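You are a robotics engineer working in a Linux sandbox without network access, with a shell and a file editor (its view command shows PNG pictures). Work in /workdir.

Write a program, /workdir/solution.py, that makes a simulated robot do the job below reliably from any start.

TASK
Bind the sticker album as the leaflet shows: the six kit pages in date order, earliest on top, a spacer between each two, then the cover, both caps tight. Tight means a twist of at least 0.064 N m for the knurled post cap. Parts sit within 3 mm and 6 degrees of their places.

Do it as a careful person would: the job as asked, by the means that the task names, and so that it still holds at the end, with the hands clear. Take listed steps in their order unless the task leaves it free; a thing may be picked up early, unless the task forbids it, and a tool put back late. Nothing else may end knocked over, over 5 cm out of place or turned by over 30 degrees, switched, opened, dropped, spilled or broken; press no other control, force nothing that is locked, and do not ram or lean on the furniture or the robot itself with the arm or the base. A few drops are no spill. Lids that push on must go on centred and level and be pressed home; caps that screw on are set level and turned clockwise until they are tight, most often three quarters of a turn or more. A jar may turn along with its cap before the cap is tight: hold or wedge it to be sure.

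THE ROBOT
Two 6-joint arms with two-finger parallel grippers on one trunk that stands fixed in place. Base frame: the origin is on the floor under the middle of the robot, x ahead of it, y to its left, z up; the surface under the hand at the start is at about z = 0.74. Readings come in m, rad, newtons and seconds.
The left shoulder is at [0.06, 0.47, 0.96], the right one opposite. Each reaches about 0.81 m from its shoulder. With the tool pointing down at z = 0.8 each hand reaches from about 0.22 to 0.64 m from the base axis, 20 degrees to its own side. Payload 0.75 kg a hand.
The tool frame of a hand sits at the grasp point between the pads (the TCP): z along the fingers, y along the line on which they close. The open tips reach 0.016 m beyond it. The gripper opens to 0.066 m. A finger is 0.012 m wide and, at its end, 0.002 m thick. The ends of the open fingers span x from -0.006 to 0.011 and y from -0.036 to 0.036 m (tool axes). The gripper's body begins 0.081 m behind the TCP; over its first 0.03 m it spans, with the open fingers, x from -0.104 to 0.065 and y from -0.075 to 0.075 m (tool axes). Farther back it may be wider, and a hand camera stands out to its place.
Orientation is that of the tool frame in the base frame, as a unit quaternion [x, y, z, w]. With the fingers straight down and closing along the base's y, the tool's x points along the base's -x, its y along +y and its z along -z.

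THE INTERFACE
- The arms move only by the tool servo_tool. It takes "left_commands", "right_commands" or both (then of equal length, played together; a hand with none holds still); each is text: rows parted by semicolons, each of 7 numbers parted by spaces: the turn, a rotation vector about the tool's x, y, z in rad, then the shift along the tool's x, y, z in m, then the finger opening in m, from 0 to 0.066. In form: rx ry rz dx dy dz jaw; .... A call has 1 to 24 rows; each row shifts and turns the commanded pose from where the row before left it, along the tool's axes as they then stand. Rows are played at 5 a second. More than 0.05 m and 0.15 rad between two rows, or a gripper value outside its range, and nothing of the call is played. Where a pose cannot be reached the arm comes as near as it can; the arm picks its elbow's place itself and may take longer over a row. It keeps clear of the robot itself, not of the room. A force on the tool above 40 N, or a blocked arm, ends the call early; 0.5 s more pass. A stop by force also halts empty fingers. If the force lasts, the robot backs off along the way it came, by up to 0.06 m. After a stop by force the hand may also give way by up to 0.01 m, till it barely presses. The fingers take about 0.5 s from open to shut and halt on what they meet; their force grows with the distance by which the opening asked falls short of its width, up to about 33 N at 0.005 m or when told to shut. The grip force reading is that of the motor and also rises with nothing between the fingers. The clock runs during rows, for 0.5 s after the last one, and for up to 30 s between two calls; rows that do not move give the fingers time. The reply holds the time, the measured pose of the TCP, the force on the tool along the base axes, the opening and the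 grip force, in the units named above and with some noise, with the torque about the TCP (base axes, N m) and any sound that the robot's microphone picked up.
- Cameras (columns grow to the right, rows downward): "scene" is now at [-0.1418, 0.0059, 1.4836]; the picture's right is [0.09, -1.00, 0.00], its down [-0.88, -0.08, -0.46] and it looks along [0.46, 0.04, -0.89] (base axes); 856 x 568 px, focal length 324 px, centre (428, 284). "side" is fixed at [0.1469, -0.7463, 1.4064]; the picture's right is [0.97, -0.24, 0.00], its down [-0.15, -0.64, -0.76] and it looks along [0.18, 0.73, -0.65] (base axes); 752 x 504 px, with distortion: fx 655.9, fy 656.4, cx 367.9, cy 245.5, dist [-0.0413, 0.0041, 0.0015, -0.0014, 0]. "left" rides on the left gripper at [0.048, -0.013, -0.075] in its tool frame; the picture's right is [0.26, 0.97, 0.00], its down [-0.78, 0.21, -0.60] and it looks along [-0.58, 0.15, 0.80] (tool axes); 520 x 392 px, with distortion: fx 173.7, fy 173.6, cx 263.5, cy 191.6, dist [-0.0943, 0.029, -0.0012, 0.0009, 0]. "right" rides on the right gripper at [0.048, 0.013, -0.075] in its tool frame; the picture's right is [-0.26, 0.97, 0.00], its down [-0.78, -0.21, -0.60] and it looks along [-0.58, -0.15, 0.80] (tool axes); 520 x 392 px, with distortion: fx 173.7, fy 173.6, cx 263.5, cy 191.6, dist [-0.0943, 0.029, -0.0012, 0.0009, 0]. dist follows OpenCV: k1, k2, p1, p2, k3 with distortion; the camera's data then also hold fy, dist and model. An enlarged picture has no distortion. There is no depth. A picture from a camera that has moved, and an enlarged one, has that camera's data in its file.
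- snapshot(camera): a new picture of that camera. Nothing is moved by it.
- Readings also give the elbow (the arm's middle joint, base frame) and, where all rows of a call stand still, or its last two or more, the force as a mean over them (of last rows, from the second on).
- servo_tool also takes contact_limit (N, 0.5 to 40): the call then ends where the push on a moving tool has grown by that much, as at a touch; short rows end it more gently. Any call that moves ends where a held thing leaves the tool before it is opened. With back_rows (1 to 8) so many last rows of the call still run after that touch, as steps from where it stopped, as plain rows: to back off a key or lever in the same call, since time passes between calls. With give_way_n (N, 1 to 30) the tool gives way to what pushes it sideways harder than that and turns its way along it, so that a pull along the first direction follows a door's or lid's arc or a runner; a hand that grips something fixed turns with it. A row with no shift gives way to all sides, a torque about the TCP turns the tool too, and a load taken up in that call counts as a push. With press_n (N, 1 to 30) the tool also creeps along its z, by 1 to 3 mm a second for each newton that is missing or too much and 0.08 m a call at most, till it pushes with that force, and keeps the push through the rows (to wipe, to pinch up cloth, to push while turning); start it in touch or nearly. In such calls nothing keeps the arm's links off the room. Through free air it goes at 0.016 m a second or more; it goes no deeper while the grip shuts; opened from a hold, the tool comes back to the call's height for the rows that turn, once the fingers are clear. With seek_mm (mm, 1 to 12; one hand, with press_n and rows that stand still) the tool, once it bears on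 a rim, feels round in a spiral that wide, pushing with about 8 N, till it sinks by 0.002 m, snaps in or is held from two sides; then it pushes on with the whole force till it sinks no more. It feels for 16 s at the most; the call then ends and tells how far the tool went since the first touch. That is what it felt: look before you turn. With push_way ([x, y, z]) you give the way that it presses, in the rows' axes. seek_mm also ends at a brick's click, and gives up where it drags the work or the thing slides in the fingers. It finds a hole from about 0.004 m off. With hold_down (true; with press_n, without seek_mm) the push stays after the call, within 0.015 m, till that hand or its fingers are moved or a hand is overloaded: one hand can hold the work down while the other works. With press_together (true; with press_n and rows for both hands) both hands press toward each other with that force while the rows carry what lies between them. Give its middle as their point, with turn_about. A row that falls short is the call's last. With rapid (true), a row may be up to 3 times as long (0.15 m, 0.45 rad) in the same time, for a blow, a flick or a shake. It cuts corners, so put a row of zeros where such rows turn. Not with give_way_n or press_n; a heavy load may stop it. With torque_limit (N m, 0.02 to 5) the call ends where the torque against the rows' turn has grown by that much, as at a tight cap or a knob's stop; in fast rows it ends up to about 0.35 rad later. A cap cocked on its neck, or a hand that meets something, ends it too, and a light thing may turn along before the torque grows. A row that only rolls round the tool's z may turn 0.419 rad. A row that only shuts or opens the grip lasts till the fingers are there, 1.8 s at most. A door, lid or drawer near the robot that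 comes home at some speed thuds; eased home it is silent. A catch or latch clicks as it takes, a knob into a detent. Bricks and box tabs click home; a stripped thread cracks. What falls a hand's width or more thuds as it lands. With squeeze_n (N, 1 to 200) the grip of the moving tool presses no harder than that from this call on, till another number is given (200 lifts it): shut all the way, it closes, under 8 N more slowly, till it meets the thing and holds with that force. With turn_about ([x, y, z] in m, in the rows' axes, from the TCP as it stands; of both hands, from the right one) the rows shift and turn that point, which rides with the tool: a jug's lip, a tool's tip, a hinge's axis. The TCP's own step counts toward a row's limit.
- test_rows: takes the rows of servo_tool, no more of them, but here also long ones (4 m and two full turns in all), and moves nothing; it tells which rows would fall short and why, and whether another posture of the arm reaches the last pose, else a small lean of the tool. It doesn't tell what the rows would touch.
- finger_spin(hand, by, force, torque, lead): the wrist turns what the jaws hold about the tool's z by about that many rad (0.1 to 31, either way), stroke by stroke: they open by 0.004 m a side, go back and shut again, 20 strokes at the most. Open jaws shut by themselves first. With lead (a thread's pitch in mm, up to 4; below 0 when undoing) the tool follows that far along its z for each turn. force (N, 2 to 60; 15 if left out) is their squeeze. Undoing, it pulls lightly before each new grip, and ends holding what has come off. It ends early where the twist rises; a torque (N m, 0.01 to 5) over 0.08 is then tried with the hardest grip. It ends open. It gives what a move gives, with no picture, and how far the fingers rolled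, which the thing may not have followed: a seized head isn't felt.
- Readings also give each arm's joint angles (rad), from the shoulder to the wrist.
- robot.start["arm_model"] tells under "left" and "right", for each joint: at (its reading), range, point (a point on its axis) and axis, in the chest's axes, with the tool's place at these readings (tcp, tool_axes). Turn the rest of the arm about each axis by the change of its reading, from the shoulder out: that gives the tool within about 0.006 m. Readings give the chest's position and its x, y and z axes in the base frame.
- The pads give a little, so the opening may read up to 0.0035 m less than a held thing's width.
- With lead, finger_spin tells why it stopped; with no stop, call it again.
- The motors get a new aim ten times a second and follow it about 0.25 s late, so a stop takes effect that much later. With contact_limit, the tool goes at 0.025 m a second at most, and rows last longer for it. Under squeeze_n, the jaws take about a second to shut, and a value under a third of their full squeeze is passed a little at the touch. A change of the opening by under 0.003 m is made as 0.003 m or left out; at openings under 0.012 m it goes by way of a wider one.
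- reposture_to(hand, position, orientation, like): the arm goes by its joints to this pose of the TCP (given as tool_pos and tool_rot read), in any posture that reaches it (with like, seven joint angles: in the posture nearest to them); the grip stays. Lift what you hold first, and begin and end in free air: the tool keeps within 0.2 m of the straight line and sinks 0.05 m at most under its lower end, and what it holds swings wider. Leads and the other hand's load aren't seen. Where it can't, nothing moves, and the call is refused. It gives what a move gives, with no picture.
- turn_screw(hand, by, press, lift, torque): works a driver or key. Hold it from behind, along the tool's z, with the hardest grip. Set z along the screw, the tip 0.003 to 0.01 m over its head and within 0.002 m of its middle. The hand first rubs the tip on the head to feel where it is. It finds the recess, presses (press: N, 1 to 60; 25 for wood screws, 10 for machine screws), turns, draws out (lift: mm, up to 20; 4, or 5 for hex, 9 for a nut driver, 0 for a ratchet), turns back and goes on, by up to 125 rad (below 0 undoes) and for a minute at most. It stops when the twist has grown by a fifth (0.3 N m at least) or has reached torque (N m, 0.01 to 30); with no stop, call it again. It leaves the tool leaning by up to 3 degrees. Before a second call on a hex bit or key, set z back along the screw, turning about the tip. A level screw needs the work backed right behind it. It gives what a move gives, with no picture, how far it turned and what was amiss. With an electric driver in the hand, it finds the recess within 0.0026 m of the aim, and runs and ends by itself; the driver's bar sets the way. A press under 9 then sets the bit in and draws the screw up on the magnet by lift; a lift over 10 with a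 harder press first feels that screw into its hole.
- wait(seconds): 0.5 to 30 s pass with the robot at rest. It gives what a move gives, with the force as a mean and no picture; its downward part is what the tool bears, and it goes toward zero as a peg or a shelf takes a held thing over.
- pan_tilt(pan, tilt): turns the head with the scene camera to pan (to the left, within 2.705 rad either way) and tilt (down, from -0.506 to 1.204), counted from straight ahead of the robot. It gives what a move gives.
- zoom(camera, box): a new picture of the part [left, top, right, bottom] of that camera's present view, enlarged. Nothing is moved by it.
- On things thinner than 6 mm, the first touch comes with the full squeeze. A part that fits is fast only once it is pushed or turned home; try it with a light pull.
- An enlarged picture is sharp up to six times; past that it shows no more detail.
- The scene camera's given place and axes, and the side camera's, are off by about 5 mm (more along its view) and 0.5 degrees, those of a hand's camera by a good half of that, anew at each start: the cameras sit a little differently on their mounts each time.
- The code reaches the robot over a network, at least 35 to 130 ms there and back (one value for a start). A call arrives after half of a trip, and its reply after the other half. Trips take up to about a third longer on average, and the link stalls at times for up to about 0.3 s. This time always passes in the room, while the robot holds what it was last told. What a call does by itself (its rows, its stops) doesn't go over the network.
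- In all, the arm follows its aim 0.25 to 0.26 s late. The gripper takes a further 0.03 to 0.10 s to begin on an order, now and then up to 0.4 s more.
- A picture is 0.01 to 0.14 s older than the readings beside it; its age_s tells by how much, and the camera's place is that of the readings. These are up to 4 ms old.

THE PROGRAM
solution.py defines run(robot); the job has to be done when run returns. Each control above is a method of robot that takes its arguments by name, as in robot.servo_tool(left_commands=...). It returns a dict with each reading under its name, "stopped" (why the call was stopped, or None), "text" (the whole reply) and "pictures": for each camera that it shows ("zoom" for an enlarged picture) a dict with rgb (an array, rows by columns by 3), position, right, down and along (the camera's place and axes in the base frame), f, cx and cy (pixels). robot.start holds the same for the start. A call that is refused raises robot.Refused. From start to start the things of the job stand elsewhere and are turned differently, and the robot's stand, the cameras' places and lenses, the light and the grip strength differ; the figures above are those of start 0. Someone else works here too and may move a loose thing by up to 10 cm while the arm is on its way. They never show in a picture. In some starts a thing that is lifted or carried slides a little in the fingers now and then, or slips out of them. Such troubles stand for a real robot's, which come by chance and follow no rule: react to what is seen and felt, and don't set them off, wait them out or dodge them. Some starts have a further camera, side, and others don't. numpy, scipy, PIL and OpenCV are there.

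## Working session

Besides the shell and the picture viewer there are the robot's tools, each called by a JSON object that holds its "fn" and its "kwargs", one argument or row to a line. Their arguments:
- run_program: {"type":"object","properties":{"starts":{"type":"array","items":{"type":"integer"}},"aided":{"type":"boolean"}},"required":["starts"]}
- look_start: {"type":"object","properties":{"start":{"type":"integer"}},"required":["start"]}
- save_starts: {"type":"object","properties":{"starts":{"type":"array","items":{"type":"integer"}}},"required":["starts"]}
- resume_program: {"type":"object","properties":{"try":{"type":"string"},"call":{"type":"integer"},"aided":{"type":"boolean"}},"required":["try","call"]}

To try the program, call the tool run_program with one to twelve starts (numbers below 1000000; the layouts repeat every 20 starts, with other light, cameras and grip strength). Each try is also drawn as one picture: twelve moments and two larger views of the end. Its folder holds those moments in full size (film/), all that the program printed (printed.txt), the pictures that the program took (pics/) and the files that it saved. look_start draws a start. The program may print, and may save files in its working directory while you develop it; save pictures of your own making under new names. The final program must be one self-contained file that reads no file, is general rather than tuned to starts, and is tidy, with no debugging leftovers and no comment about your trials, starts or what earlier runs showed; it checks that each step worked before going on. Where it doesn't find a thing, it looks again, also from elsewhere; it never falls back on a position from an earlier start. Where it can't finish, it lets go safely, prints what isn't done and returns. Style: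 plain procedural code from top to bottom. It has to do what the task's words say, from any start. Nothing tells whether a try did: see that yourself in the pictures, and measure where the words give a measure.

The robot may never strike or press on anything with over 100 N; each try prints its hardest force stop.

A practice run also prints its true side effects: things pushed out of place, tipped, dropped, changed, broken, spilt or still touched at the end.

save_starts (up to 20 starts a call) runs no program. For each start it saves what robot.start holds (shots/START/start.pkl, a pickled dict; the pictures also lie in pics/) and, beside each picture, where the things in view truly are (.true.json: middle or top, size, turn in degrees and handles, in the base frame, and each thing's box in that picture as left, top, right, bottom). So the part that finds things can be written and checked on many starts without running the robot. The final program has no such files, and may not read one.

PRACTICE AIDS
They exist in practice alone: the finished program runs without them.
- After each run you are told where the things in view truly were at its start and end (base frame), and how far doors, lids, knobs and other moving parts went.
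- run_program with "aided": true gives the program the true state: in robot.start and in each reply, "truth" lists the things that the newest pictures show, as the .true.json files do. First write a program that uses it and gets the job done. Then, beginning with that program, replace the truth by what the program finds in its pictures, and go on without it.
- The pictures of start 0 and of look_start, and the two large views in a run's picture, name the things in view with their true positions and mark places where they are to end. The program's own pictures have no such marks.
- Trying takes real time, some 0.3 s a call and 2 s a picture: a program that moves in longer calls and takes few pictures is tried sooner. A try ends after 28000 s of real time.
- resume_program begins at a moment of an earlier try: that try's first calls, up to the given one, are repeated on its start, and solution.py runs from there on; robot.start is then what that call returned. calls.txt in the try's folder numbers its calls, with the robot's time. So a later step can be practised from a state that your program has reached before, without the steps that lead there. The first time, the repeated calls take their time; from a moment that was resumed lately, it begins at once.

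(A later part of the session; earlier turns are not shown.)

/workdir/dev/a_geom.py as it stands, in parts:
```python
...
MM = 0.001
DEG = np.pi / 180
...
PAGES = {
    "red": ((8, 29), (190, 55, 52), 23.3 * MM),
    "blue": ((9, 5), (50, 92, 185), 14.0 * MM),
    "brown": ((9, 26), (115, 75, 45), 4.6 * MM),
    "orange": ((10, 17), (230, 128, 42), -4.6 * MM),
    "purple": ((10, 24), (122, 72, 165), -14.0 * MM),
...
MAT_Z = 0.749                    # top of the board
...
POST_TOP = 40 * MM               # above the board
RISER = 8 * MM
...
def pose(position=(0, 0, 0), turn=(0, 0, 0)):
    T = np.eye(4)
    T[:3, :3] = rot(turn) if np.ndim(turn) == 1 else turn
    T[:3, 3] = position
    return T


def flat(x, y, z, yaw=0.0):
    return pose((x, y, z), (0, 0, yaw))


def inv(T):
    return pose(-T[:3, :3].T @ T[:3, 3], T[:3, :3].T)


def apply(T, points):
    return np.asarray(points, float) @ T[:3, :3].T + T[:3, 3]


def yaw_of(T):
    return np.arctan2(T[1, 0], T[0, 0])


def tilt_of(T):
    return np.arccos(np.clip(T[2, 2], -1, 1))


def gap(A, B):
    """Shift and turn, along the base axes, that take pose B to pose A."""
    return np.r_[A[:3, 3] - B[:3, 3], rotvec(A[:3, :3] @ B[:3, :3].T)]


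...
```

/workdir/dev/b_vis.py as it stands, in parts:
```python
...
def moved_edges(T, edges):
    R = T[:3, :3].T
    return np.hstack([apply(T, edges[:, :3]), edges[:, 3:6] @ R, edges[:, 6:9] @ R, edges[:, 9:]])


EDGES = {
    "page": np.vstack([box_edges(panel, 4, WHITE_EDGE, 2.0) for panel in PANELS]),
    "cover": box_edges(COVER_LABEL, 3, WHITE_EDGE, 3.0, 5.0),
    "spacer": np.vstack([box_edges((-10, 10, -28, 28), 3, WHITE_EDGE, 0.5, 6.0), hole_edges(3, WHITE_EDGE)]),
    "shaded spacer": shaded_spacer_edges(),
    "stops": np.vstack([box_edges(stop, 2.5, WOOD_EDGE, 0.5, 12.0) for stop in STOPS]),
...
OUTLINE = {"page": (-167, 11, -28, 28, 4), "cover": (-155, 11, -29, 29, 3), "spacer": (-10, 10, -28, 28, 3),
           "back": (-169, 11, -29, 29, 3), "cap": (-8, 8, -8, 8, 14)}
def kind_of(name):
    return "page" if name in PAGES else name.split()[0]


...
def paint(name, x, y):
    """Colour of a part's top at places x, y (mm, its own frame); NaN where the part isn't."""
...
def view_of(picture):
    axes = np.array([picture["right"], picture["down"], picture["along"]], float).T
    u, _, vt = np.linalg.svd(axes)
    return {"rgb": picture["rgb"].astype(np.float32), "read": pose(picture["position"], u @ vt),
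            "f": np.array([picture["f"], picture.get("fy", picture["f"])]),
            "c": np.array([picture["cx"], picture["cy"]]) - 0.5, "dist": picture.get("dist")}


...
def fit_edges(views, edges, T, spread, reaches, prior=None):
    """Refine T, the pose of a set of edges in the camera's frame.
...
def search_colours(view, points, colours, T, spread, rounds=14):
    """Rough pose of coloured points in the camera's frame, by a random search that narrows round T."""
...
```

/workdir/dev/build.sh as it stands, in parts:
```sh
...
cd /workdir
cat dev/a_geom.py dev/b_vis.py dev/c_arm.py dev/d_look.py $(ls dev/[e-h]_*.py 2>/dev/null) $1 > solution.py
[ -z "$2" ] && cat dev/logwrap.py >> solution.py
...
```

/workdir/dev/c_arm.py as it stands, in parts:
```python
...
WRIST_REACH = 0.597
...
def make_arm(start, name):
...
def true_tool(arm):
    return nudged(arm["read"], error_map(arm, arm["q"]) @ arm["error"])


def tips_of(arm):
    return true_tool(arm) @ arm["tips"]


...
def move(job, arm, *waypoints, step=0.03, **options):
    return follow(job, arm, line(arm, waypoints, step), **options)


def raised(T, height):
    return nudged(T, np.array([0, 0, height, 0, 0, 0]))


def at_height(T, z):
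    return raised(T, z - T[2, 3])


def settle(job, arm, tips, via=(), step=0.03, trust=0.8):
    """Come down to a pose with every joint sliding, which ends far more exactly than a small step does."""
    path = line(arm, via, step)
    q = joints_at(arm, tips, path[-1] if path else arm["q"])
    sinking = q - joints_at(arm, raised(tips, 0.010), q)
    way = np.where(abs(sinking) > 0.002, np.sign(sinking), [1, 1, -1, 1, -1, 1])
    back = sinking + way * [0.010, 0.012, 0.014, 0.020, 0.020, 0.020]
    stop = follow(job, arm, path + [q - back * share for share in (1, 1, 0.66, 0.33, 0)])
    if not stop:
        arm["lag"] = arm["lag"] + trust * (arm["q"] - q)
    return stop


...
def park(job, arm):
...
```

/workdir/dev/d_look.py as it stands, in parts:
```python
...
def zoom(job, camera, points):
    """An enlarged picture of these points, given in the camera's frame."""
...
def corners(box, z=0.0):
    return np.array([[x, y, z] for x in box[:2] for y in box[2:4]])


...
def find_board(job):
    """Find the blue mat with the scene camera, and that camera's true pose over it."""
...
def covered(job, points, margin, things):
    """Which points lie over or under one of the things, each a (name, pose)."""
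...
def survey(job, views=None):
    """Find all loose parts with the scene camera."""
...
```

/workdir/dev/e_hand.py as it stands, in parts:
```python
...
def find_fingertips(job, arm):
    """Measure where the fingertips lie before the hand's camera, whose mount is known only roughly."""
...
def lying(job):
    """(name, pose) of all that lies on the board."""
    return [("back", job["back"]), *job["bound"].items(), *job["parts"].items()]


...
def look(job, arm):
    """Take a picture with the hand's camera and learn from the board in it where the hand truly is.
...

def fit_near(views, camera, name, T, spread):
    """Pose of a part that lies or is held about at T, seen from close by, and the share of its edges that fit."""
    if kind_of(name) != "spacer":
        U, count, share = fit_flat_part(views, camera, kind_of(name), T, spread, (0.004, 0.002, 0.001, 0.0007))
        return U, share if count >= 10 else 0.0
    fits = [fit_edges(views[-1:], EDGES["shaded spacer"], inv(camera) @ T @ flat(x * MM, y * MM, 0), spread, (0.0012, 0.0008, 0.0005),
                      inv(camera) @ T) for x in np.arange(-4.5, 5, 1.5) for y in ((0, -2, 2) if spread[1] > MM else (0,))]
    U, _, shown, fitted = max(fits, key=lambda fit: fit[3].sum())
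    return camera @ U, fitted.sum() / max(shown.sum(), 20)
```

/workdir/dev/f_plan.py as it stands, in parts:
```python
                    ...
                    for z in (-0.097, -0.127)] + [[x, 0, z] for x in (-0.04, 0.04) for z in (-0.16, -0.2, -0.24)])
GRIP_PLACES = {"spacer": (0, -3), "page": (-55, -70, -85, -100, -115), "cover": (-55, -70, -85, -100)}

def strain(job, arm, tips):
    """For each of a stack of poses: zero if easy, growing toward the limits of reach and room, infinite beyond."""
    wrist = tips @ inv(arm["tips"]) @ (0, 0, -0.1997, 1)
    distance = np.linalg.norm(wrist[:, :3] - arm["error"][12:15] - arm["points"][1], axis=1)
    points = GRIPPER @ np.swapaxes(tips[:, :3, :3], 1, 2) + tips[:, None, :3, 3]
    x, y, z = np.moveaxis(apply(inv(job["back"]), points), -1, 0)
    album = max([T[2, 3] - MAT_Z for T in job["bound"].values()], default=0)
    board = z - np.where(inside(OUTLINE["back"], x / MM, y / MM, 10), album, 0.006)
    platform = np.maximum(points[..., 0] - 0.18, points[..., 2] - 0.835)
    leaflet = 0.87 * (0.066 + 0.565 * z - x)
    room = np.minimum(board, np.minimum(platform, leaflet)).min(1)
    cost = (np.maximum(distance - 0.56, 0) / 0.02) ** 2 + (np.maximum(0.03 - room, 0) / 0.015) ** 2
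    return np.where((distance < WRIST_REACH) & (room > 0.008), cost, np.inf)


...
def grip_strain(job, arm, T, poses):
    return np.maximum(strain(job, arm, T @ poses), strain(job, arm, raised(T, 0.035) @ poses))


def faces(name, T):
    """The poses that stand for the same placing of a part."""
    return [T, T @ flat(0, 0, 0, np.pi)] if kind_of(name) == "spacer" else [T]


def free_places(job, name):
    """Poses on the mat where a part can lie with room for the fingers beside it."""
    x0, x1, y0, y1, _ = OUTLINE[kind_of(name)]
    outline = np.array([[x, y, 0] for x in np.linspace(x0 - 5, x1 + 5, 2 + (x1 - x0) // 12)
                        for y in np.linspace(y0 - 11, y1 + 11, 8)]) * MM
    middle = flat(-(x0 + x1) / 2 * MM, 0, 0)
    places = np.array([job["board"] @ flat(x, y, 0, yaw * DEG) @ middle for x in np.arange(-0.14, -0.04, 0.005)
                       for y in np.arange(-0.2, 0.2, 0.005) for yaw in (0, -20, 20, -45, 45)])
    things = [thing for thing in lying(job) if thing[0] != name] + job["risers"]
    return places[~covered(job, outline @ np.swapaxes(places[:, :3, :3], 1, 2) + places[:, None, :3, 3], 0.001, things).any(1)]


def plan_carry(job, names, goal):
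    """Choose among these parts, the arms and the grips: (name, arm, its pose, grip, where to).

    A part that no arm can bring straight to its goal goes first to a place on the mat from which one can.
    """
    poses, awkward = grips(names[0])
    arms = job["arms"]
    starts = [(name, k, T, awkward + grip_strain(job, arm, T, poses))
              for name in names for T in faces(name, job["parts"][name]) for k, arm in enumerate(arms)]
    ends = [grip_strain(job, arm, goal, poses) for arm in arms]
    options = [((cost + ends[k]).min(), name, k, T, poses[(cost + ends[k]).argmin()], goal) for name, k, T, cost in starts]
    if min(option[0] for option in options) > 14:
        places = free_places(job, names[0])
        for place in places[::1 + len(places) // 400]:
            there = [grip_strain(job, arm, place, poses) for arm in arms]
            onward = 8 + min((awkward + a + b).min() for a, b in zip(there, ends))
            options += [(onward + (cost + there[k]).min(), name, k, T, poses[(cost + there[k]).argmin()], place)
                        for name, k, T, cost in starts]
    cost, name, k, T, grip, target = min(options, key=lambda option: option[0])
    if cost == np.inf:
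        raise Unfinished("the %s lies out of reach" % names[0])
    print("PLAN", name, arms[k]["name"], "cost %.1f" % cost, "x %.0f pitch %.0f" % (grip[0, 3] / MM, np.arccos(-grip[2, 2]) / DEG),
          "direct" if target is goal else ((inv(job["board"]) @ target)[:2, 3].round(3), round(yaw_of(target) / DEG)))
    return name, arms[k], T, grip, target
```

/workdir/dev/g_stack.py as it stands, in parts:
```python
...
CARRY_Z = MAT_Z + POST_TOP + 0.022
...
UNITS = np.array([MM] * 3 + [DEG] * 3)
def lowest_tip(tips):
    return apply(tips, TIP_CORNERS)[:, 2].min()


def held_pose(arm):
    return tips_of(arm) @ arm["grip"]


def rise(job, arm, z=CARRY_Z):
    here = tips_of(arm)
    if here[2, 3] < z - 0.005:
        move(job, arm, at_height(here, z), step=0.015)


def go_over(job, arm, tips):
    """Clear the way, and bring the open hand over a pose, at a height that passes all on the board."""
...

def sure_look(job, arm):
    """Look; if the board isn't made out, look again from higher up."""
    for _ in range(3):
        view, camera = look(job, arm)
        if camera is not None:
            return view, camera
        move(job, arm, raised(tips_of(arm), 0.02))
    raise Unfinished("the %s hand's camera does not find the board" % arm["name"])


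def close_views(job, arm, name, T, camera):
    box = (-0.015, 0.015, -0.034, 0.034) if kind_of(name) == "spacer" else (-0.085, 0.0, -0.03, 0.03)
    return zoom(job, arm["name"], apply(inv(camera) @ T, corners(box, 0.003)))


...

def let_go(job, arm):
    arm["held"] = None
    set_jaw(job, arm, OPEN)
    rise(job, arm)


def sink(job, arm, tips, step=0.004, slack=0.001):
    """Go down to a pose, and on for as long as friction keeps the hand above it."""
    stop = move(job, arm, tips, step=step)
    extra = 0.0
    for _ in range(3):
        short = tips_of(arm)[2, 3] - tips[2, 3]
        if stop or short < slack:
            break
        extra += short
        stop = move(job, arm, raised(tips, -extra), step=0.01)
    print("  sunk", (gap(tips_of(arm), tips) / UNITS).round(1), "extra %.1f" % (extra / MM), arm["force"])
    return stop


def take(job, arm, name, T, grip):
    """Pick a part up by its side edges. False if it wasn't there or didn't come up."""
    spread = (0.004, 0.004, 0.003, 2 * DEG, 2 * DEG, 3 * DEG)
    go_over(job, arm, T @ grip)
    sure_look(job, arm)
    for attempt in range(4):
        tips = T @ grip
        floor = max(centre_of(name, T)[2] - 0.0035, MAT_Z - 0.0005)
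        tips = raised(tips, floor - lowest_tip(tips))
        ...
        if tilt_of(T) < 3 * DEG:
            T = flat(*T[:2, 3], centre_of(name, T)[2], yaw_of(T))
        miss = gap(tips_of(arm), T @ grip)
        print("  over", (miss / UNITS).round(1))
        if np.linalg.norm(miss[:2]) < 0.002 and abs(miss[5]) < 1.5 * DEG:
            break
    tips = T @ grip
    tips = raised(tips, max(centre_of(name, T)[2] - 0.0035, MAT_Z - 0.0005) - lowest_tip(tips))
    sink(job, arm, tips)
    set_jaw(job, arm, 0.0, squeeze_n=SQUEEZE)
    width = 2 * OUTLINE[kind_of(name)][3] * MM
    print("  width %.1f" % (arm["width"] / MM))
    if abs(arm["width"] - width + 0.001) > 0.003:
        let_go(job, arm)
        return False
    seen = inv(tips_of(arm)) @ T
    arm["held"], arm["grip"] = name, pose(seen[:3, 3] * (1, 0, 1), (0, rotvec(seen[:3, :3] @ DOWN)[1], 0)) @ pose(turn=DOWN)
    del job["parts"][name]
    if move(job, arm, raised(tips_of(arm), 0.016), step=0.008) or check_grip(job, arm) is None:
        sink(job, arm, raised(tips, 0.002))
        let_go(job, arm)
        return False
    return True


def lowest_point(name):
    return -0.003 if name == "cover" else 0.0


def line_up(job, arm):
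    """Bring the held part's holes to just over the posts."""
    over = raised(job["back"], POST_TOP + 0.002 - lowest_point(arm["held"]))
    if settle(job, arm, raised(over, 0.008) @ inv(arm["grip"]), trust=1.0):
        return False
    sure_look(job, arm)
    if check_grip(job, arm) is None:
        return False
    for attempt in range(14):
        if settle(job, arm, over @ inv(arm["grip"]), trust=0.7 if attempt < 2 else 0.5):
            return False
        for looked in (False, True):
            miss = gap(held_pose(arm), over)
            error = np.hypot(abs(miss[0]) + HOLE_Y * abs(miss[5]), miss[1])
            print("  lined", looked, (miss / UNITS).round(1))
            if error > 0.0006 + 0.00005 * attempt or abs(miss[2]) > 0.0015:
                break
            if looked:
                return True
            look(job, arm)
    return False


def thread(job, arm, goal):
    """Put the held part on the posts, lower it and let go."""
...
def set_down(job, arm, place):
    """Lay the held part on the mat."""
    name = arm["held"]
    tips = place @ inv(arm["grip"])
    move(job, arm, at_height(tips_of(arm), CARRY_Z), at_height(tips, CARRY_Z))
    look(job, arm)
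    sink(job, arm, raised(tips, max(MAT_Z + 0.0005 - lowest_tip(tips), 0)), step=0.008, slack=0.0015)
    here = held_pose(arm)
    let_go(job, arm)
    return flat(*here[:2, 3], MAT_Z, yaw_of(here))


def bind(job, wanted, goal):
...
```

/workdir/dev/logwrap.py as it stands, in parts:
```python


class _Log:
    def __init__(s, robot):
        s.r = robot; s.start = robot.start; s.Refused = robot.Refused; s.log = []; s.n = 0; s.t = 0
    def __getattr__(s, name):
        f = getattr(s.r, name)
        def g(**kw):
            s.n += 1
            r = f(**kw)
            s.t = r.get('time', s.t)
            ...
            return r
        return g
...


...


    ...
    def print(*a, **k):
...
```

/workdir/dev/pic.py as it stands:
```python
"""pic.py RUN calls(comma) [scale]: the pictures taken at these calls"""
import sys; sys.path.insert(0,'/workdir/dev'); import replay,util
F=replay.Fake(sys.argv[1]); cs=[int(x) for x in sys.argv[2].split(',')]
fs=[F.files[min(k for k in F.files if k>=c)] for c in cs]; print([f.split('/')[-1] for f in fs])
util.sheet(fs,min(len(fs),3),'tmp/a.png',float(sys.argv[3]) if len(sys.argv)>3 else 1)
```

View /workdir/tmp/a.png

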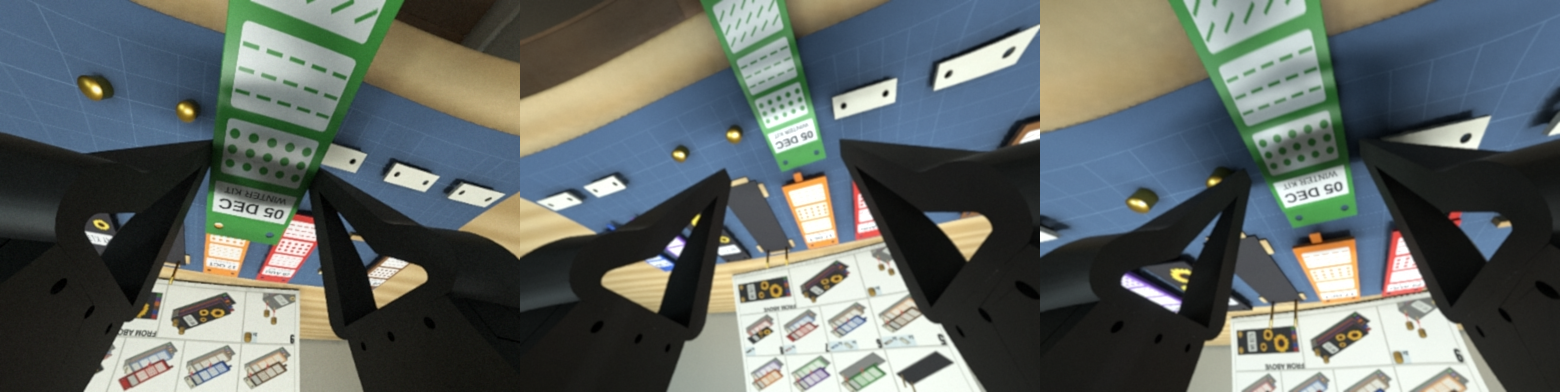

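```bash
cd /workdir
python3 - <<'EOF'
s=open('dev/f_plan.py').read()
s=s.replace('''    return np.where((distance < WRIST_REACH) & (room > 0.008), cost, np.inf)
''','''    turned = tips[:, 1, 1] < -0.1
    return np.where((distance < WRIST_REACH) & (room > 0.008) & ~turned, cost, np.inf)
''')
i=s.index('def free_places'); j=s.index('def plan_carry')
s=s[:i]+'''def resting_places(job, name):
    """Where a part can wait for the other hand, with room for the fingers beside it: (cost, pose)."""
    x0, x1, y0, y1, _ = OUTLINE[kind_of(name)]
    outline = np.array([[x, y, 0] for x in np.linspace(x0 - 5, x1 + 5, 2 + (x1 - x0) // 12)
                        for y in np.linspace(y0 - 13, y1 + 13, 8)]) * MM
    middle = flat(-(x0 + x1) / 2 * MM, 0, 0)
    spots = np.array([job["board"] @ flat(x, y, 0, yaw * DEG) @ middle for x in np.arange(-0.14, -0.04, 0.005)
                      for y in np.arange(-0.2, 0.2, 0.005) for yaw in (0, -20, 20, -45, 45)])
    others = [thing for thing in lying(job) if thing[0] != name]
    points = outline @ np.swapaxes(spots[:, :3, :3], 1, 2) + spots[:, None, :3, 3]
    spots = spots[~(covered(job, points, 0.001, others + job["risers"]) | (points[..., 0] < 0.195)).any(1)]
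    places = [(11, T) for T in spots[::1 + len(spots) // 300]]
    for first, T in job["risers"]:
        T = faces(first, T)[0]
        if kind_of(first) == kind_of(name) and not covered(job, apply(T, outline), 0.0, others).any():
            places.append((7, T))
    if kind_of(name) != "spacer":
        spacers = [T[:3, 3] for other, T in others if kind_of(other) == "spacer" and abs(T[2, 3] - MAT_Z - RISER) < MM]
        places += [(8, flat(*(a + b) / 2 + (0, 0, 0.003), np.arctan2(*(b - a)[1::-1])) @ middle)
                   for a in spacers for b in spacers if 0.07 < np.linalg.norm(b - a) < 0.1]
    return places


'''+s[j:]
s=s.replace('''    return [T, T @ flat(0, 0, 0, np.pi)] if kind_of(name) == "spacer" else [T]''','''    return sorted([T, T @ flat(0, 0, 0, np.pi)], key=lambda U: -U[0, 0]) if kind_of(name) == "spacer" else [T]''')
s=s.replace('''    if min(option[0] for option in options) > 14:
        places = free_places(job, names[0])
        for place in places[::1 + len(places) // 400]:
            there = [grip_strain(job, arm, place, poses) for arm in arms]
            onward = 8 + min(''','''    if min(option[0] for option in options) > 7:
        for detour, place in resting_places(job, names[0]):
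            there = [grip_strain(job, arm, place, poses) for arm in arms]
            onward = detour + min(''')
s=s.replace('''"page": (-55, -70, -85, -100, -115), "cover": (-55, -70, -85, -100)}''','''"page": (-70, -85, -100, -115), "cover": (-65, -80, -95, -110)}''')
s=s.replace('''[:2, 3].round(3), round''','''[:3, 3].round(3), round''')
open('dev/f_plan.py','w').write(s)

s=open('dev/c_arm.py').read()
s=s.replace('''trust * (arm["q"] - q)''','''trust * np.clip(arm["q"] - q, -0.03, 0.03)''')
open('dev/c_arm.py','w').write(s)

s=open('dev/e_hand.py').read()
i=s.index('def fit_near')
s=s[:i]+'''def fit_near(views, camera, name, T, spread, pivot=0.0):
    """Pose of a part that lies or is held about at T, seen from close by, and the share of its edges that fit.

    The spread is that of shifts along the part's axes and of turns about the point at x = pivot.
    """
    kind, offset = kind_of(name), flat(pivot, 0, 0)
    guess = inv(camera) @ T @ offset
    if kind == "spacer":
        edges, reaches = EDGES["shaded spacer"], (0.0012, 0.0008, 0.0005)
        starts = [guess @ pose((x * MM, y * MM, 0), (0, tilt * DEG, 0)) for x in np.arange(-6, 7, 1.5)
                  for y, tilt in (((0, 0), (-2, 0), (2, 0)) if spread[1] > MM else ((0, 0), (0, -10), (0, 10)))]
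    else:
        edges, reaches = EDGES[kind], (0.002, 0.001, 0.0007)
        x0, x1, y0, y1, top = OUTLINE[kind]
        spots = np.random.default_rng(0).uniform((x0, y0, top), (x1, y1, top), (1000, 3))
        colours = paint(name, spots[:, 0], spots[:, 1])
        painted = ~np.isnan(colours[:, 0])
        starts = [guess, search_colours(views[0], apply(inv(offset), spots[painted] * MM), colours[painted], guess, np.array(spread), 10)[0]]
    fits = [fit_edges(views[-1:] if kind == "spacer" else views, moved_edges(inv(offset), edges), start, spread, reaches, guess) for start in starts]
    U, _, shown, fitted = max(fits, key=lambda fit: fit[3].sum())
    return camera @ U @ inv(offset), fitted.sum() / max(shown.sum(), 0.4 * len(edges))
'''
open('dev/e_hand.py','w').write(s)

s=open('dev/g_stack.py').read()
i=s.index('def close_views'); j=s.index('def let_go')
s=s[:i]+'''def close_views(job, arm, name, T):
    """The last picture of the hand's camera and, for a part with little on it to see, an enlarged one."""
    views = [job["wide"][arm["name"]]]
    if name not in PAGES:
        box = (-0.016, 0.016, -0.036, 0.036) if kind_of(name) == "spacer" else (-0.065, 0.012, -0.034, 0.034)
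        views.append(zoom(job, arm["name"], apply(inv(true_tool(arm) @ arm["mount"]) @ T, corners(box, 0.003))))
    return views


def find_lying(job, arm, name, T, spread):
    """The pose of a part that should lie about at T, seen with the hand's camera, or None."""
    _, camera = sure_look(job, arm)
    U, share = fit_near(close_views(job, arm, name, T), camera, name, T, spread, (inv(T) @ tips_of(arm))[0, 3] * (name in PAGES))
    print("  lying", name, "%.2f" % share, (gap(U, T) / UNITS).round(1))
    return U if share > 0.6 else None


def check_grip(job, arm):
    """Look, and see how the held part sits in the fingers. Gives how it has shifted, or None if it isn't seen there."""
    look(job, arm)
    name, T = arm["held"], held_pose(arm)
    U, share = fit_near(close_views(job, arm, name, T), true_tool(arm) @ arm["mount"], name, T,
                        (0.004, 0.0003, 0.002, 2 * DEG, 6 * DEG, 0.7 * DEG), inv(arm["grip"])[0, 3])
    print("  grip %.2f" % share, (gap(U, T) / UNITS).round(1))
    if share < 0.55:
        return None
    arm["grip"] = inv(tips_of(arm)) @ U
    return gap(U, T)


'''+s[j:]
s=s.replace('''        if stop or short < slack:
            break''','''        if stop or short < slack or arm["force"][2] > 7:
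            break''')
i=s.index('def take'); j=s.index('    sink(job, arm, tips)\n')
s=s[:i]+'''def grip_pose(name, T, grip):
    """The fingertips' pose on a lying part: a little below its underside, or else on the mat."""
    tips = T @ grip
    return raised(tips, max(tips[2, 3] - 0.004, MAT_Z + 0.0003) - lowest_tip(tips))


def take(job, arm, name, T, grip):
    """Pick a part up by its side edges. False if it wasn't there or didn't come up."""
    go_over(job, arm, T @ grip)
    sure_look(job, arm)
    for attempt in range(5):
        tips = T @ grip
        stop = settle(job, arm, raised(tips, tips[2, 3] + (0.013 if attempt == 0 else 0.009) - lowest_tip(tips)))
        T = None if stop else find_lying(job, arm, name, T, (0.004, 0.004, 0.003, 2 * DEG, 2 * DEG, 3 * DEG))
        if T is None:
            break
        if tilt_of(T) < 3 * DEG:
            T = flat(*T[:2, 3], (T @ grip)[2, 3], yaw_of(T))
        miss = gap(tips_of(arm), T @ grip)
        print("  over", (miss / UNITS).round(1))
        if np.linalg.norm(miss[:2]) < 0.002 and abs(miss[5]) < 1.5 * DEG:
            break
    else:
        T = None
    if T is None:
        rise(job, arm)
        return False
    tips = grip_pose(name, T, grip)
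'''+s[j:]
s=s.replace('''    sure_look(job, arm)
    if check_grip(job, arm) is None:
        return False
    for attempt''','''    if check_grip(job, arm) is None:
        return False
    for attempt''')
s=s.replace('''def line_up(job, arm):
    """Bring the held part's holes to just over the posts."""
    over = raised(job["back"], POST_TOP + 0.002 - lowest_point(arm["held"]))''','''def line_up(job, arm, offset=np.eye(4)):
    """Bring the held part's holes to just over the posts."""
    over = raised(job["back"], POST_TOP + 0.002 - lowest_point(arm["held"])) @ offset''')
s=s.replace('''    sink(job, arm, raised(tips, max(MAT_Z + 0.0005 - lowest_tip(tips), 0)), step=0.008, slack=0.0015)
    here = held_pose(arm)
    let_go(job, arm)
    return flat(*here[:2, 3], MAT_Z, yaw_of(here))''','''    tips = place @ inv(arm["grip"])
    tips = raised(tips, max(MAT_Z + 0.0015 - lowest_tip(tips), 0.001))
    settle(job, arm, raised(tips, 0.012))
    look(job, arm)
    settle(job, arm, raised(tips, 0.006))
    sink(job, arm, tips, slack=0.0015)
    here = held_pose(arm)
    let_go(job, arm)
    return flat(*here[:2, 3], place[2, 3], yaw_of(here))''')
s=s.replace('''    look(job, arm)
    tips = place @ inv''','''    check_grip(job, arm)
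    tips = place @ inv''')
open('dev/g_stack.py','w').write(s)
EOF
cat > dev/exp6.py <<'EOF'


def run(robot):
    np.set_printoptions(suppress=True, precision=2, linewidth=200)
    start = robot.start
    job = {"robot": robot, "arms": [make_arm(start, name) for name in ("left", "right")], "bound": {}, "parts": {}, "risers": [],
           "wide": {name: view_of(start["pictures"][name]) for name in ("left", "right")}}
    for arm in job["arms"]:
        park(job, arm)
        find_fingertips(job, arm)
    survey(job, find_board(job))
    for names, squeeze in ((["purple"], 14), (["blue"], 33), ([n for n in job["parts"] if "spacer" in n], 20)):
        global SQUEEZE
        SQUEEZE = squeeze
        goal = raised(job["back"], 0.003 + 0.004 * len(job["bound"]))
        name, arm, T, grip, target = plan_carry(job, names, goal)
        take(job, arm, name, T, grip)
        print("depth", (arm["grip"][:3, 3] / MM).round(1), (inv(arm["grip"])[:3, 3] / MM).round(1))
        over = at_height(job["back"], CARRY_Z + 0.004)
        move(job, arm, at_height(held_pose(arm), over[2, 3]) @ inv(arm["grip"]), over @ inv(arm["grip"]))
        sure_look(job, arm)
        for dx, dy in ((0, 0), (1, 0), (-1, 0), (0, 1), (0, -1), (0, 0), (1.6, 0), (0, 1.6)):
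            off = flat(dx * MM, dy * MM, 0)
            if not line_up(job, arm, off):
                print("no line up"); break
            a = gap(held_pose(arm), job["back"]) / UNITS
            entered = raised(job["back"], POST_TOP - 0.005) @ off
            move(job, arm, entered @ inv(arm["grip"]), step=0.003)
            b = gap(held_pose(arm), job["back"]) / UNITS
            f = arm["force"]
            shift = check_grip(job, arm)
            c = gap(held_pose(arm), job["back"]) / UNITS
            print("RES", name, squeeze, (dx, dy), "hover", a[:3].round(1), "hand", b[:3].round(1), "part", c[:3].round(1), "pivot", None if shift is None else (shift / UNITS)[3:5].round(1), f)
            move(job, arm, raised(tips_of(arm), 0.015), step=0.008)
        if thread(job, arm, goal):
            job["bound"][name] = goal
        else:
            break
EOF
dev/build.sh dev/exp6.py;  python3 dev/plan_test.py 0 1 9 10 14 15 | sed 's/ | [a-z0-9]* [LR] c[0-6]\.[0-9] x [-0-9]* p[0-9]* *\( |\|$\)/\1/g'
```

```text
1265 solution.py
0 [ 0.39 -0.02] 0.8s green L c5.3 x -100 p33  | purple R c0.0 x -70 p9  | orange R c1.6 x -85 p24  | brown L c5.2 x -100 p33  | s0 L c10.9 x 0 p9 (([-0.1  ,  0.12 ,  0.008]), 0) | blue R c0.0 x -70 p9  | s1 L c11.0 x 0 p9 (([-0.1  ,  0.12 ,  0.008]), 0) | red L c5.3 x -100 p33 
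1 [ 0.39 -0.07] 1.7s green L c8.3 x -70 p9 (([-0.1  ,  0.243,  0.011]), 90) | s2 R c0.0 x 0 p9  | s3 R c0.0 x 0 p9  | s4 R c0.0 x 0 p9  | brown L c8.8 x -85 p24 (([0.129, 0.044, 0.008]), 0) | s0 L c7.0 x 0 p9 (([-0.1  ,  0.12 ,  0.008]), 0) | blue R c0.0 x -70 p9  | s1 L c7.0 x 0 p9 (([-0.1  ,  0.12 ,  0.008]), 0) | red R c5.0 x -100 p30 
9 [ 0.39 -0.07] 1.7s green L c8.3 x -70 p9 (([-0.1  ,  0.243,  0.011]), 90) | s2 R c0.0 x 0 p9  | s3 R c0.0 x 0 p9  | s4 R c0.0 x 0 p9  | brown L c8.8 x -85 p24 (([0.129, 0.044, 0.008]), 0) | s0 L c7.0 x 0 p9 (([-0.1  ,  0.12 ,  0.008]), 0) | blue R c0.0 x -70 p9  | s1 L c7.0 x 0 p9 (([-0.1  ,  0.12 ,  0.008]), 0) | red R c5.0 x -100 p30 
10 [ 0.44 -0.07] 2.2s green L c8.8 x -70 p9 (([-0.1  ,  0.243,  0.011]), 90) | s3 R c0.6 x 0 p21  | s4 R c0.6 x 0 p21  | s2 R c0.6 x 0 p21  | brown L c11.0 x -70 p9 (([-0.062,  0.035,  0.   ]), 0) | s0 L c7.6 x 0 p9 (([-0.1  ,  0.12 ,  0.008]), 0) | blue R c0.0 x -70 p9  | s1 L c7.6 x 0 p9 (([-0.1  ,  0.12 ,  0.008]), 0) | red R c8.7 x -115 p36 
14 [0.44 0.03] 1.1s green L c3.0 x -85 p30  | purple R c1.3 x -85 p24  | orange L c3.0 x -85 p30  | s0 L c17.3 x 0 p9 (([-0.08 ,  0.045,  0.   ]), 20) | brown L c3.0 x -85 p30  | s1 L c17.2 x 0 p9 (([-0.08 ,  0.045,  0.   ]), 20) | blue R c1.4 x -85 p24  | s2 L c17.2 x 0 p9 (([-0.08 ,  0.045,  0.   ]), 20) | red L c3.1 x -85 p30 
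15 [ 0.49 -0.07] 2.2s green L c9.7 x -70 p9 (([-0.1  ,  0.243,  0.011]), 90) | s3 R c2.5 x 0 p30  | s4 R c2.5 x 0 p30  | s2 R c2.6 x 0 p33  | brown L c11.2 x -70 p12 (([-0.062,  0.045,  0.   ]), 0) | s0 L c9.6 x 0 p9 (([-0.1  ,  0.12 ,  0.008]), 0) | blue R c0.2 x -70 p15  | s1 L c9.6 x 0 p9 (([-0.1  ,  0.12 ,  0.008]), 0) | red L c12.3 x -85 p21 (([-0.062,  0.03 ,  0.   ]), 0) | cover R c0.3 x -65 p18 
```

{"fn": "run_program", "kwargs": {
  "starts": [6,10]
}}

```text
start 6: the program ran to its end; ended at 357 s after 289 calls; force stops 0; side effects: school page is still touched; picture: runs/012_start6/film.png
truly, at the start (base frame, m): green winter kit page middle [0.441, 0.15, 0.759], turned -90.0 degrees; spacer strip middle [0.29, 0.23, 0.758], turned -90.0 degrees; purple moon kit page middle [0.441, -0.29, 0.759], turned -90.0 degrees; spacer strip middle [0.29, 0.14, 0.758], turned -90.0 degrees; orange pumpkin kit page middle [0.441, -0.026, 0.759], turned -90.0 degrees; spacer strip middle [0.29, 0.05, 0.758], turned -90.0 degrees; brown acorn kit page middle [0.441, 0.238, 0.759], turned -90.0 degrees; spacer strip middle [0.29, -0.28, 0.758], turned -90.0 degrees; blue school kit page middle [0.441, -0.378, 0.759], turned -90.0 degrees; spacer strip middle [0.29, -0.37, 0.758], turned -90.0 degrees; red apple kit page middle [0.441, 0.062, 0.759], turned -90.0 degrees; album front cover middle [0.447, -0.202, 0.757], turned -90.0 degrees; knurled post cap middle [0.285, -0.079, 0.756], turned 90.0 degrees; knurled post cap middle [0.285, -0.149, 0.756], turned 90.0 degrees; album board middle [0.39, -0.07, 0.748], turned -90.0 degrees; album back cover middle [0.44, -0.114, 0.769], turned -90.0 degrees
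truly, at the end (base frame, m): green winter kit page middle [0.441, 0.15, 0.759], turned -90.0 degrees; spacer strip middle [0.29, 0.23, 0.758], turned -90.0 degrees; purple moon kit page middle [0.441, -0.117, 0.756], turned -91.0 degrees; spacer strip middle [0.29, 0.14, 0.758], turned -90.0 degrees; orange pumpkin kit page middle [0.441, -0.026, 0.759], turned -90.0 degrees; spacer strip middle [0.29, 0.05, 0.758], turned -90.0 degrees; brown acorn kit page middle [0.441, 0.238, 0.759], turned -90.0 degrees; spacer strip middle [0.29, -0.28, 0.758], turned -90.0 degrees; blue school kit page middle [0.442, -0.111, 0.802], turned -90.0 degrees; spacer strip middle [0.29, -0.37, 0.758], turned -90.0 degrees; red apple kit page middle [0.441, 0.062, 0.759], turned -90.0 degrees; album front cover middle [0.447, -0.202, 0.757], turned -90.0 degrees; knurled post cap middle [0.285, -0.079, 0.756], turned 90.0 degrees; knurled post cap middle [0.285, -0.149, 0.756], turned 90.0 degrees; album back cover middle [0.44, -0.115, 0.77], turned -91.0 degrees; album board middle [0.39, -0.07, 0.748], turned -90.0 degrees

start 10: the program ran to its end; ended at 167 s after 125 calls; force stops 0; side effects: moon page is still touched; picture: runs/012_start10/film.png
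truly, at the start (base frame, m): green winter kit page middle [0.491, 0.15, 0.759], turned -90.0 degrees; spacer strip middle [0.34, 0.23, 0.758], turned -90.0 degrees; purple moon kit page middle [0.491, -0.29, 0.759], turned -90.0 degrees; spacer strip middle [0.34, 0.14, 0.758], turned -90.0 degrees; orange pumpkin kit page middle [0.491, -0.026, 0.759], turned -90.0 degrees; spacer strip middle [0.34, 0.05, 0.758], turned -90.0 degrees; brown acorn kit page middle [0.491, 0.238, 0.759], turned -90.0 degrees; spacer strip middle [0.34, -0.28, 0.758], turned -90.0 degrees; blue school kit page middle [0.491, -0.378, 0.759], turned -90.0 degrees; spacer strip middle [0.34, -0.37, 0.758], turned -90.0 degrees; red apple kit page middle [0.491, 0.062, 0.759], turned -90.0 degrees; album front cover middle [0.497, -0.202, 0.757], turned -90.0 degrees; knurled post cap middle [0.353, -0.085, 0.756], turned -48.0 degrees; knurled post cap middle [0.335, -0.149, 0.756], turned 90.0 degrees; album back cover middle [0.49, -0.114, 0.769], turned -90.0 degrees; album board middle [0.44, -0.07, 0.748], turned -90.0 degrees
truly, at the end (base frame, m): green winter kit page middle [0.491, 0.15, 0.759], turned -90.0 degrees; spacer strip middle [0.34, 0.23, 0.758], turned -90.0 degrees; purple moon kit page middle [0.471, -0.131, 0.795], turned -90.0 degrees; spacer strip middle [0.34, 0.14, 0.758], turned -90.0 degrees; orange pumpkin kit page middle [0.491, -0.026, 0.759], turned -90.0 degrees; spacer strip middle [0.34, 0.05, 0.758], turned -90.0 degrees; brown acorn kit page middle [0.491, 0.238, 0.759], turned -90.0 degrees; spacer strip middle [0.34, -0.28, 0.758], turned -90.0 degrees; blue school kit page middle [0.491, -0.378, 0.759], turned -90.0 degrees; spacer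 strip middle [0.34, -0.37, 0.758], turned -90.0 degrees; red apple kit page middle [0.491, 0.062, 0.759], turned -90.0 degrees; album front cover middle [0.497, -0.202, 0.757], turned -90.0 degrees; knurled post cap middle [0.353, -0.085, 0.756], turned -48.0 degrees; knurled post cap middle [0.335, -0.149, 0.756], turned 90.0 degrees; album back cover middle [0.49, -0.114, 0.77], turned -91.0 degrees; album board middle [0.44, -0.07, 0.748], turned -90.0 degrees
```

```bash
cd /workdir && for r in 012_start6 012_start10; do grep -E "RES|depth|PLAN|no line|lowered|entered|sunk" runs/$r/debug.txt | cut -c1-170; done; grep -E "lined|RES" runs/012_start10/debug.txt | cut -c1-70 | sed -n 1,50p
```

```text
  12 PLAN purple right cost 0.0 x -70 pitch 9 direct
  18   sunk [-3.1 -1.4 -1.2 -0.3  0.3  0.4] extra 0.0 [-1.4 -0.6  2.3]
  21 depth [-73.6  -0.3   5.6] [-73.7   0.   -4.8]
  29 RES purple 14 (0, 0) hover [ 0.   0.2 41.1] hand [-0.6  0.4 34.8] part [-0.8  0.6 35.1] pivot [ 0. -0.] [2.  1.9 1.2]
  43 RES purple 14 (1, 0) hover [ 1.2  0.  42.6] hand [ 1.4  0.9 34. ] part [ 1.   0.9 34.6] pivot [-0.  -0.1] [0.7 0.6 2.2]
  57 RES purple 14 (-1, 0) hover [-1.5  0.1 41.8] hand [-0.7  0.5 36.6] part [-1.   0.6 39.7] pivot [-0.1 -2. ] [1.1 1.1 2.2]
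  69 RES purple 14 (0, 1) hover [ 0.2  1.6 42.7] hand [ 0.1  1.3 36. ] part [-0.4  1.7 40.4] pivot [ 0.1 -3.4] [1.4 0.5 2.8]
  78 RES purple 14 (0, -1) hover [-0.2 -0.4 41.2] hand [-0.1 -0.6 35.4] part [-0.5 -0.5 35.5] pivot [-0. -0.] [0.7 0.4 2. ]
  91 RES purple 14 (0, 0) hover [-0.4  0.1 41.6] hand [-0.3  0.3 36. ] part [-0.4  0.6 39.4] pivot [ 0.  -2.4] [1.5 0.  1.7]
 103 RES purple 14 (1.6, 0) hover [ 1.8  0.4 42.1] hand [ 1.8  0.2 35.2] part [ 1.4  0.4 40.5] pivot [ 0.2 -4.1] [-0.3 -0.3  1.5]
 113 RES purple 14 (0, 1.6) hover [-0.1  1.7 42.2] hand [-0.6  1.8 36.1] part [-0.6  2.3 40.2] pivot [ 0.1 -2.9] [-3.9 -2.3  1.7]
 124   entered [-0.1 -0.2  1.   0.1 -0.1 -0.2] [1.4 1.7 1.3]
 126   lowered [ 0.7 -0.9 -0.3  0.1 -0.3  0.2] [-4.2 -3.2  1.3]
 128 PLAN blue right cost 0.0 x -70 pitch 9 direct
 133   sunk [-0.3 -0.1  0.7 -0.2 -0.3  0.5] extra 0.0 [ 0.5 -0.2  2.1]
 136 depth [-70.6  -0.7   7.9] [-71.    0.   -3.2]
 149 RES blue 33 (0, 0) hover [-0.4 -0.5 42.3] hand [ 0.3 -0.9 35.9] part [-0.1 -0.7 35.9] pivot [-0.  0.] [1.4 1.1 1.4]
 164 RES blue 33 (1, 0) hover [ 0.9  0.4 42.3] hand [-0.4 -0.5 35.9] part [-0.7 -0.6 35.9] pivot [-0.  0.] [0.9 0.8 1.7]
 171 RES blue 33 (-1, 0) hover [-1.1  0.3 42.2] hand [-0.8  0.  36. ] part [-1.2  0.3 36.1] pivot [ 0. -0.] [2.1 1.7 1.9]
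 187 RES blue 33 (0, 1) hover [-0.1  0.4 42.4] hand [-0.8  0.3 35.2] part [-1.   0.6 35.2] pivot [-0.  -0.2] [ 0.6 -0.3  1.2]
 205 RES blue 33 (0, -1) hover [-0.1 -0.7 42.2] hand [-0.4 -1.1 34.1] part [-0.6 -0.9 34.5] pivot [ 0. -0.] [0.5 1.  1.7]
 216 RES blue 33 (0, 0) hover [-0.6  0.4 42.6] hand [ 0.1  0.9 37.4] part [-0.2  1.  42.7] pivot [ 0.4 -3.7] [ 1.2 -0.5  3.6]
 227 RES blue 33 (1.6, 0) hover [ 1.4  0.1 42. ] hand [ 1.9 -0.3 37.4] part [ 1.5  0.2 42.8] pivot [ 0.1 -4.2] [ 0.3 -0.8  3.4]
 239 RES blue 33 (0, 1.6) hover [ 0.3  2.  42.3] hand [ 0.6  2.1 38.4] part [ 0.4  2.3 42.7] pivot [ 0.1 -2.9] [1.6 0.4 2.9]
 251   entered [ 0.7  0.8  2.3  0.3 -0.1 -0.1] [ 1.2 -0.2  3.6]
 260   entered [ 0.4 -0.1  0.5  0.1 -0.  -0.3] [1.9 0.8 4.2]
 273   entered [ 0.6  0.   1.6 -0.1 -0.  -0.1] [-0.6 -0.6  3.5]
 287   entered [-0.1  1.6  2.6  0.2  0.1  0. ] [-7.8 -6.3  3.6]
  12 PLAN purple right cost 0.0 x -70 pitch 9 direct
  18   sunk [ 0.5  0.5 -0.3 -0.3 -0.2  0. ] extra 0.0 [0.8 0.  1.5]
  21 depth [-69.5  -0.    6.7] [-69.7   0.1  -4.1]
  29 RES purple 14 (0, 0) hover [-0.   0.4 41.5] hand [-0.2  0.8 34.4] part [-0.4  0.6 34.7] pivot [-0. -0.] [-0.3  1.2  0.3]
  39 RES purple 14 (1, 0) hover [ 1.1  0.1 42. ] hand [ 0.5  0.7 34.2] part [ 0.5  0.7 42.1] pivot [-0.3 -5.9] [-0.1 -0.5  3. ]
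  46 RES purple 14 (-1, 0) hover [-0.5  0.3 42.1] hand [-0.5  0.7 34.8] part [-0.8  0.6 34.8] pivot [ 0. -0.] [0.2 0.4 0. ]
  59 RES purple 14 (0, 1) hover [-0.8  1.1 41.2] hand [-0.1  1.2 35.4] part [-0.   1.2 42.7] pivot [-0.3 -5.5] [-2.4 -0.9  2.4]
  66 RES purple 14 (0, -1) hover [ 0.4 -0.9 43. ] hand [-1.  -1.4 33.9] part [-0.8 -1.6 34.3] pivot [ 0. -0.] [-1.2 -1.8  1.3]
  78 RES purple 14 (0, 0) hover [ 0.3 -0.4 41.8] hand [ 0.8 -0.1 37.2] part [ 0.8 -0.3 42.3] pivot [-0.1 -3.7] [0.1 0.1 3.1]
  89 RES purple 14 (1.6, 0) hover [ 1.9 -0.  41.6] hand [ 2.5  0.6 37.8] part [ 2.7  0.6 43. ] pivot [-0.3 -3.9] [1.6 1.5 2.6]
 107 no line up
  26   lined False [ 0.1  0.5 -0.5 -0.1  0.1  0.1]
  27   lined True [-0.   0.4 -0.5  0.   0.  -0.1]
  29 RES purple 14 (0, 0) hover [-0.   0.4 41.5] hand [-0.2  0.8 34.4]
  33   lined False [-1.1 -1.5  0.  -0.2 -0.   0.1]
  34   lined False [ 2.1  0.9  0.1  0.  -0.1  0.1]
  35   lined False [-1.4 -0.1 -0.9  0.3  0.2 -0. ]
  36   lined False [ 0.3 -0.  -0.2 -0.2 -0.1  0.1]
  37   lined True [ 0.1  0.1 -0.  -0.1 -0.1  0.1]
  39 RES purple 14 (1, 0) hover [ 1.1  0.1 42. ] hand [ 0.5  0.7 34.2]
  43   lined False [ 0.5 -0.1  0.3  0.1  0.  -0. ]
  44   lined True [ 0.5  0.3  0.1  0.2  0.  -0. ]
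  46 RES purple 14 (-1, 0) hover [-0.5  0.3 42.1] hand [-0.5  0.7 34.8
  50   lined False [ 0.8 -0.1  1.9 -0.3 -0.2  0.2]
  51   lined False [-0.4  1.1  0.8  0.  -0.2  0. ]
  52   lined False [-0.4  0.5 -2.1  0.3 -0.  -0.2]
  53   lined False [ 0.5 -0.6  0.9 -0.1 -0.2  0.1]
  54   lined False [ 0.6 -0.9 -0.4  0.  -0.2  0. ]
  55   lined False [-1.1 -0.   0.2  0.1  0.3  0. ]
  56   lined False [-0.5  0.  -0.4  0.1  0.3 -0.1]
  57   lined True [-0.8  0.1 -0.8  0.2  0.2 -0.2]
  59 RES purple 14 (0, 1) hover [-0.8  1.1 41.2] hand [-0.1  1.2 35.4]
  63   lined False [ 0.2  0.2  1.  -0.2 -0.   0. ]
  64   lined True [ 0.4  0.1  1.  -0.  -0.  -0.1]
  66 RES purple 14 (0, -1) hover [ 0.4 -0.9 43. ] hand [-1.  -1.4 33.9
  70   lined False [ 2.1  0.6  0.5 -0.2 -0.2  0.1]
  71   lined False [ 0.8  0.1 -0.1  0.2 -0.1  0.2]
  72   lined False [-0.7 -1.8 -1.5 -0.3  0.3 -0.4]
  73   lined False [ 0.5  0.4  0.5 -0.1 -0.2  0.2]
  74   lined True [ 0.6  0.4  0.5 -0.  -0.2  0.1]
  75   lined False [-0.  -0.3 -0.5 -0.1  0.2  0.2]
  76   lined True [ 0.3 -0.4 -0.2 -0.1  0.2  0. ]
  78 RES purple 14 (0, 0) hover [ 0.3 -0.4 41.8] hand [ 0.8 -0.1 37.2]
  82   lined False [ 0.1 -0.2  1.4  0.2 -0.3  0.3]
  83   lined True [ 0.3 -0.6  1.1  0.3 -0.3  0.1]
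  84   lined False [ 2.   0.2 -0.2 -0.1  0.2 -0.2]
  85   lined False [ 0.4  1.8  0.4  0.3 -0.3 -0.1]
  86   lined False [ 0.3 -0.1 -0.  -0.1  0.2  0. ]
  87   lined True [ 0.3 -0.  -0.4 -0.   0.2 -0.2]
  89 RES purple 14 (1.6, 0) hover [ 1.9 -0.  41.6] hand [ 2.5  0.6 37.
  93   lined False [-1.  -1.5 -5.6 -0.2  0.4 -0.1]
  94   lined False [-0.8  0.3 -0.7  0.   0.4 -0.1]
  95   lined False [-1.4 -0.8 -7.6 -0.7  0.2  0.1]
  96   lined False [ 2.   2.3  6.4  0.6 -0.5 -0. ]
  97   lined False [ 1.7  1.3  3.5  0.1 -0.3 -0.1]
  98   lined False [ 0.8  1.1 -0.4  0.  -0.   0.3]
  99   lined False [-0.2 -0.5 -1.6 -0.2 -0.2 -0.1]
 100   lined False [ 0.1 -1.1  4.5  0.1 -0.3 -0. ]
 101   lined False [ -3.9  -3.2 -11.6  -0.7   1.   -0. ]
 102   lined False [-1.9  0.7 -5.6 -0.3  0.1  0.1]
 103   lined False [ 0.3 -0.3 -0.9  0.2  0.1  0.1]
```

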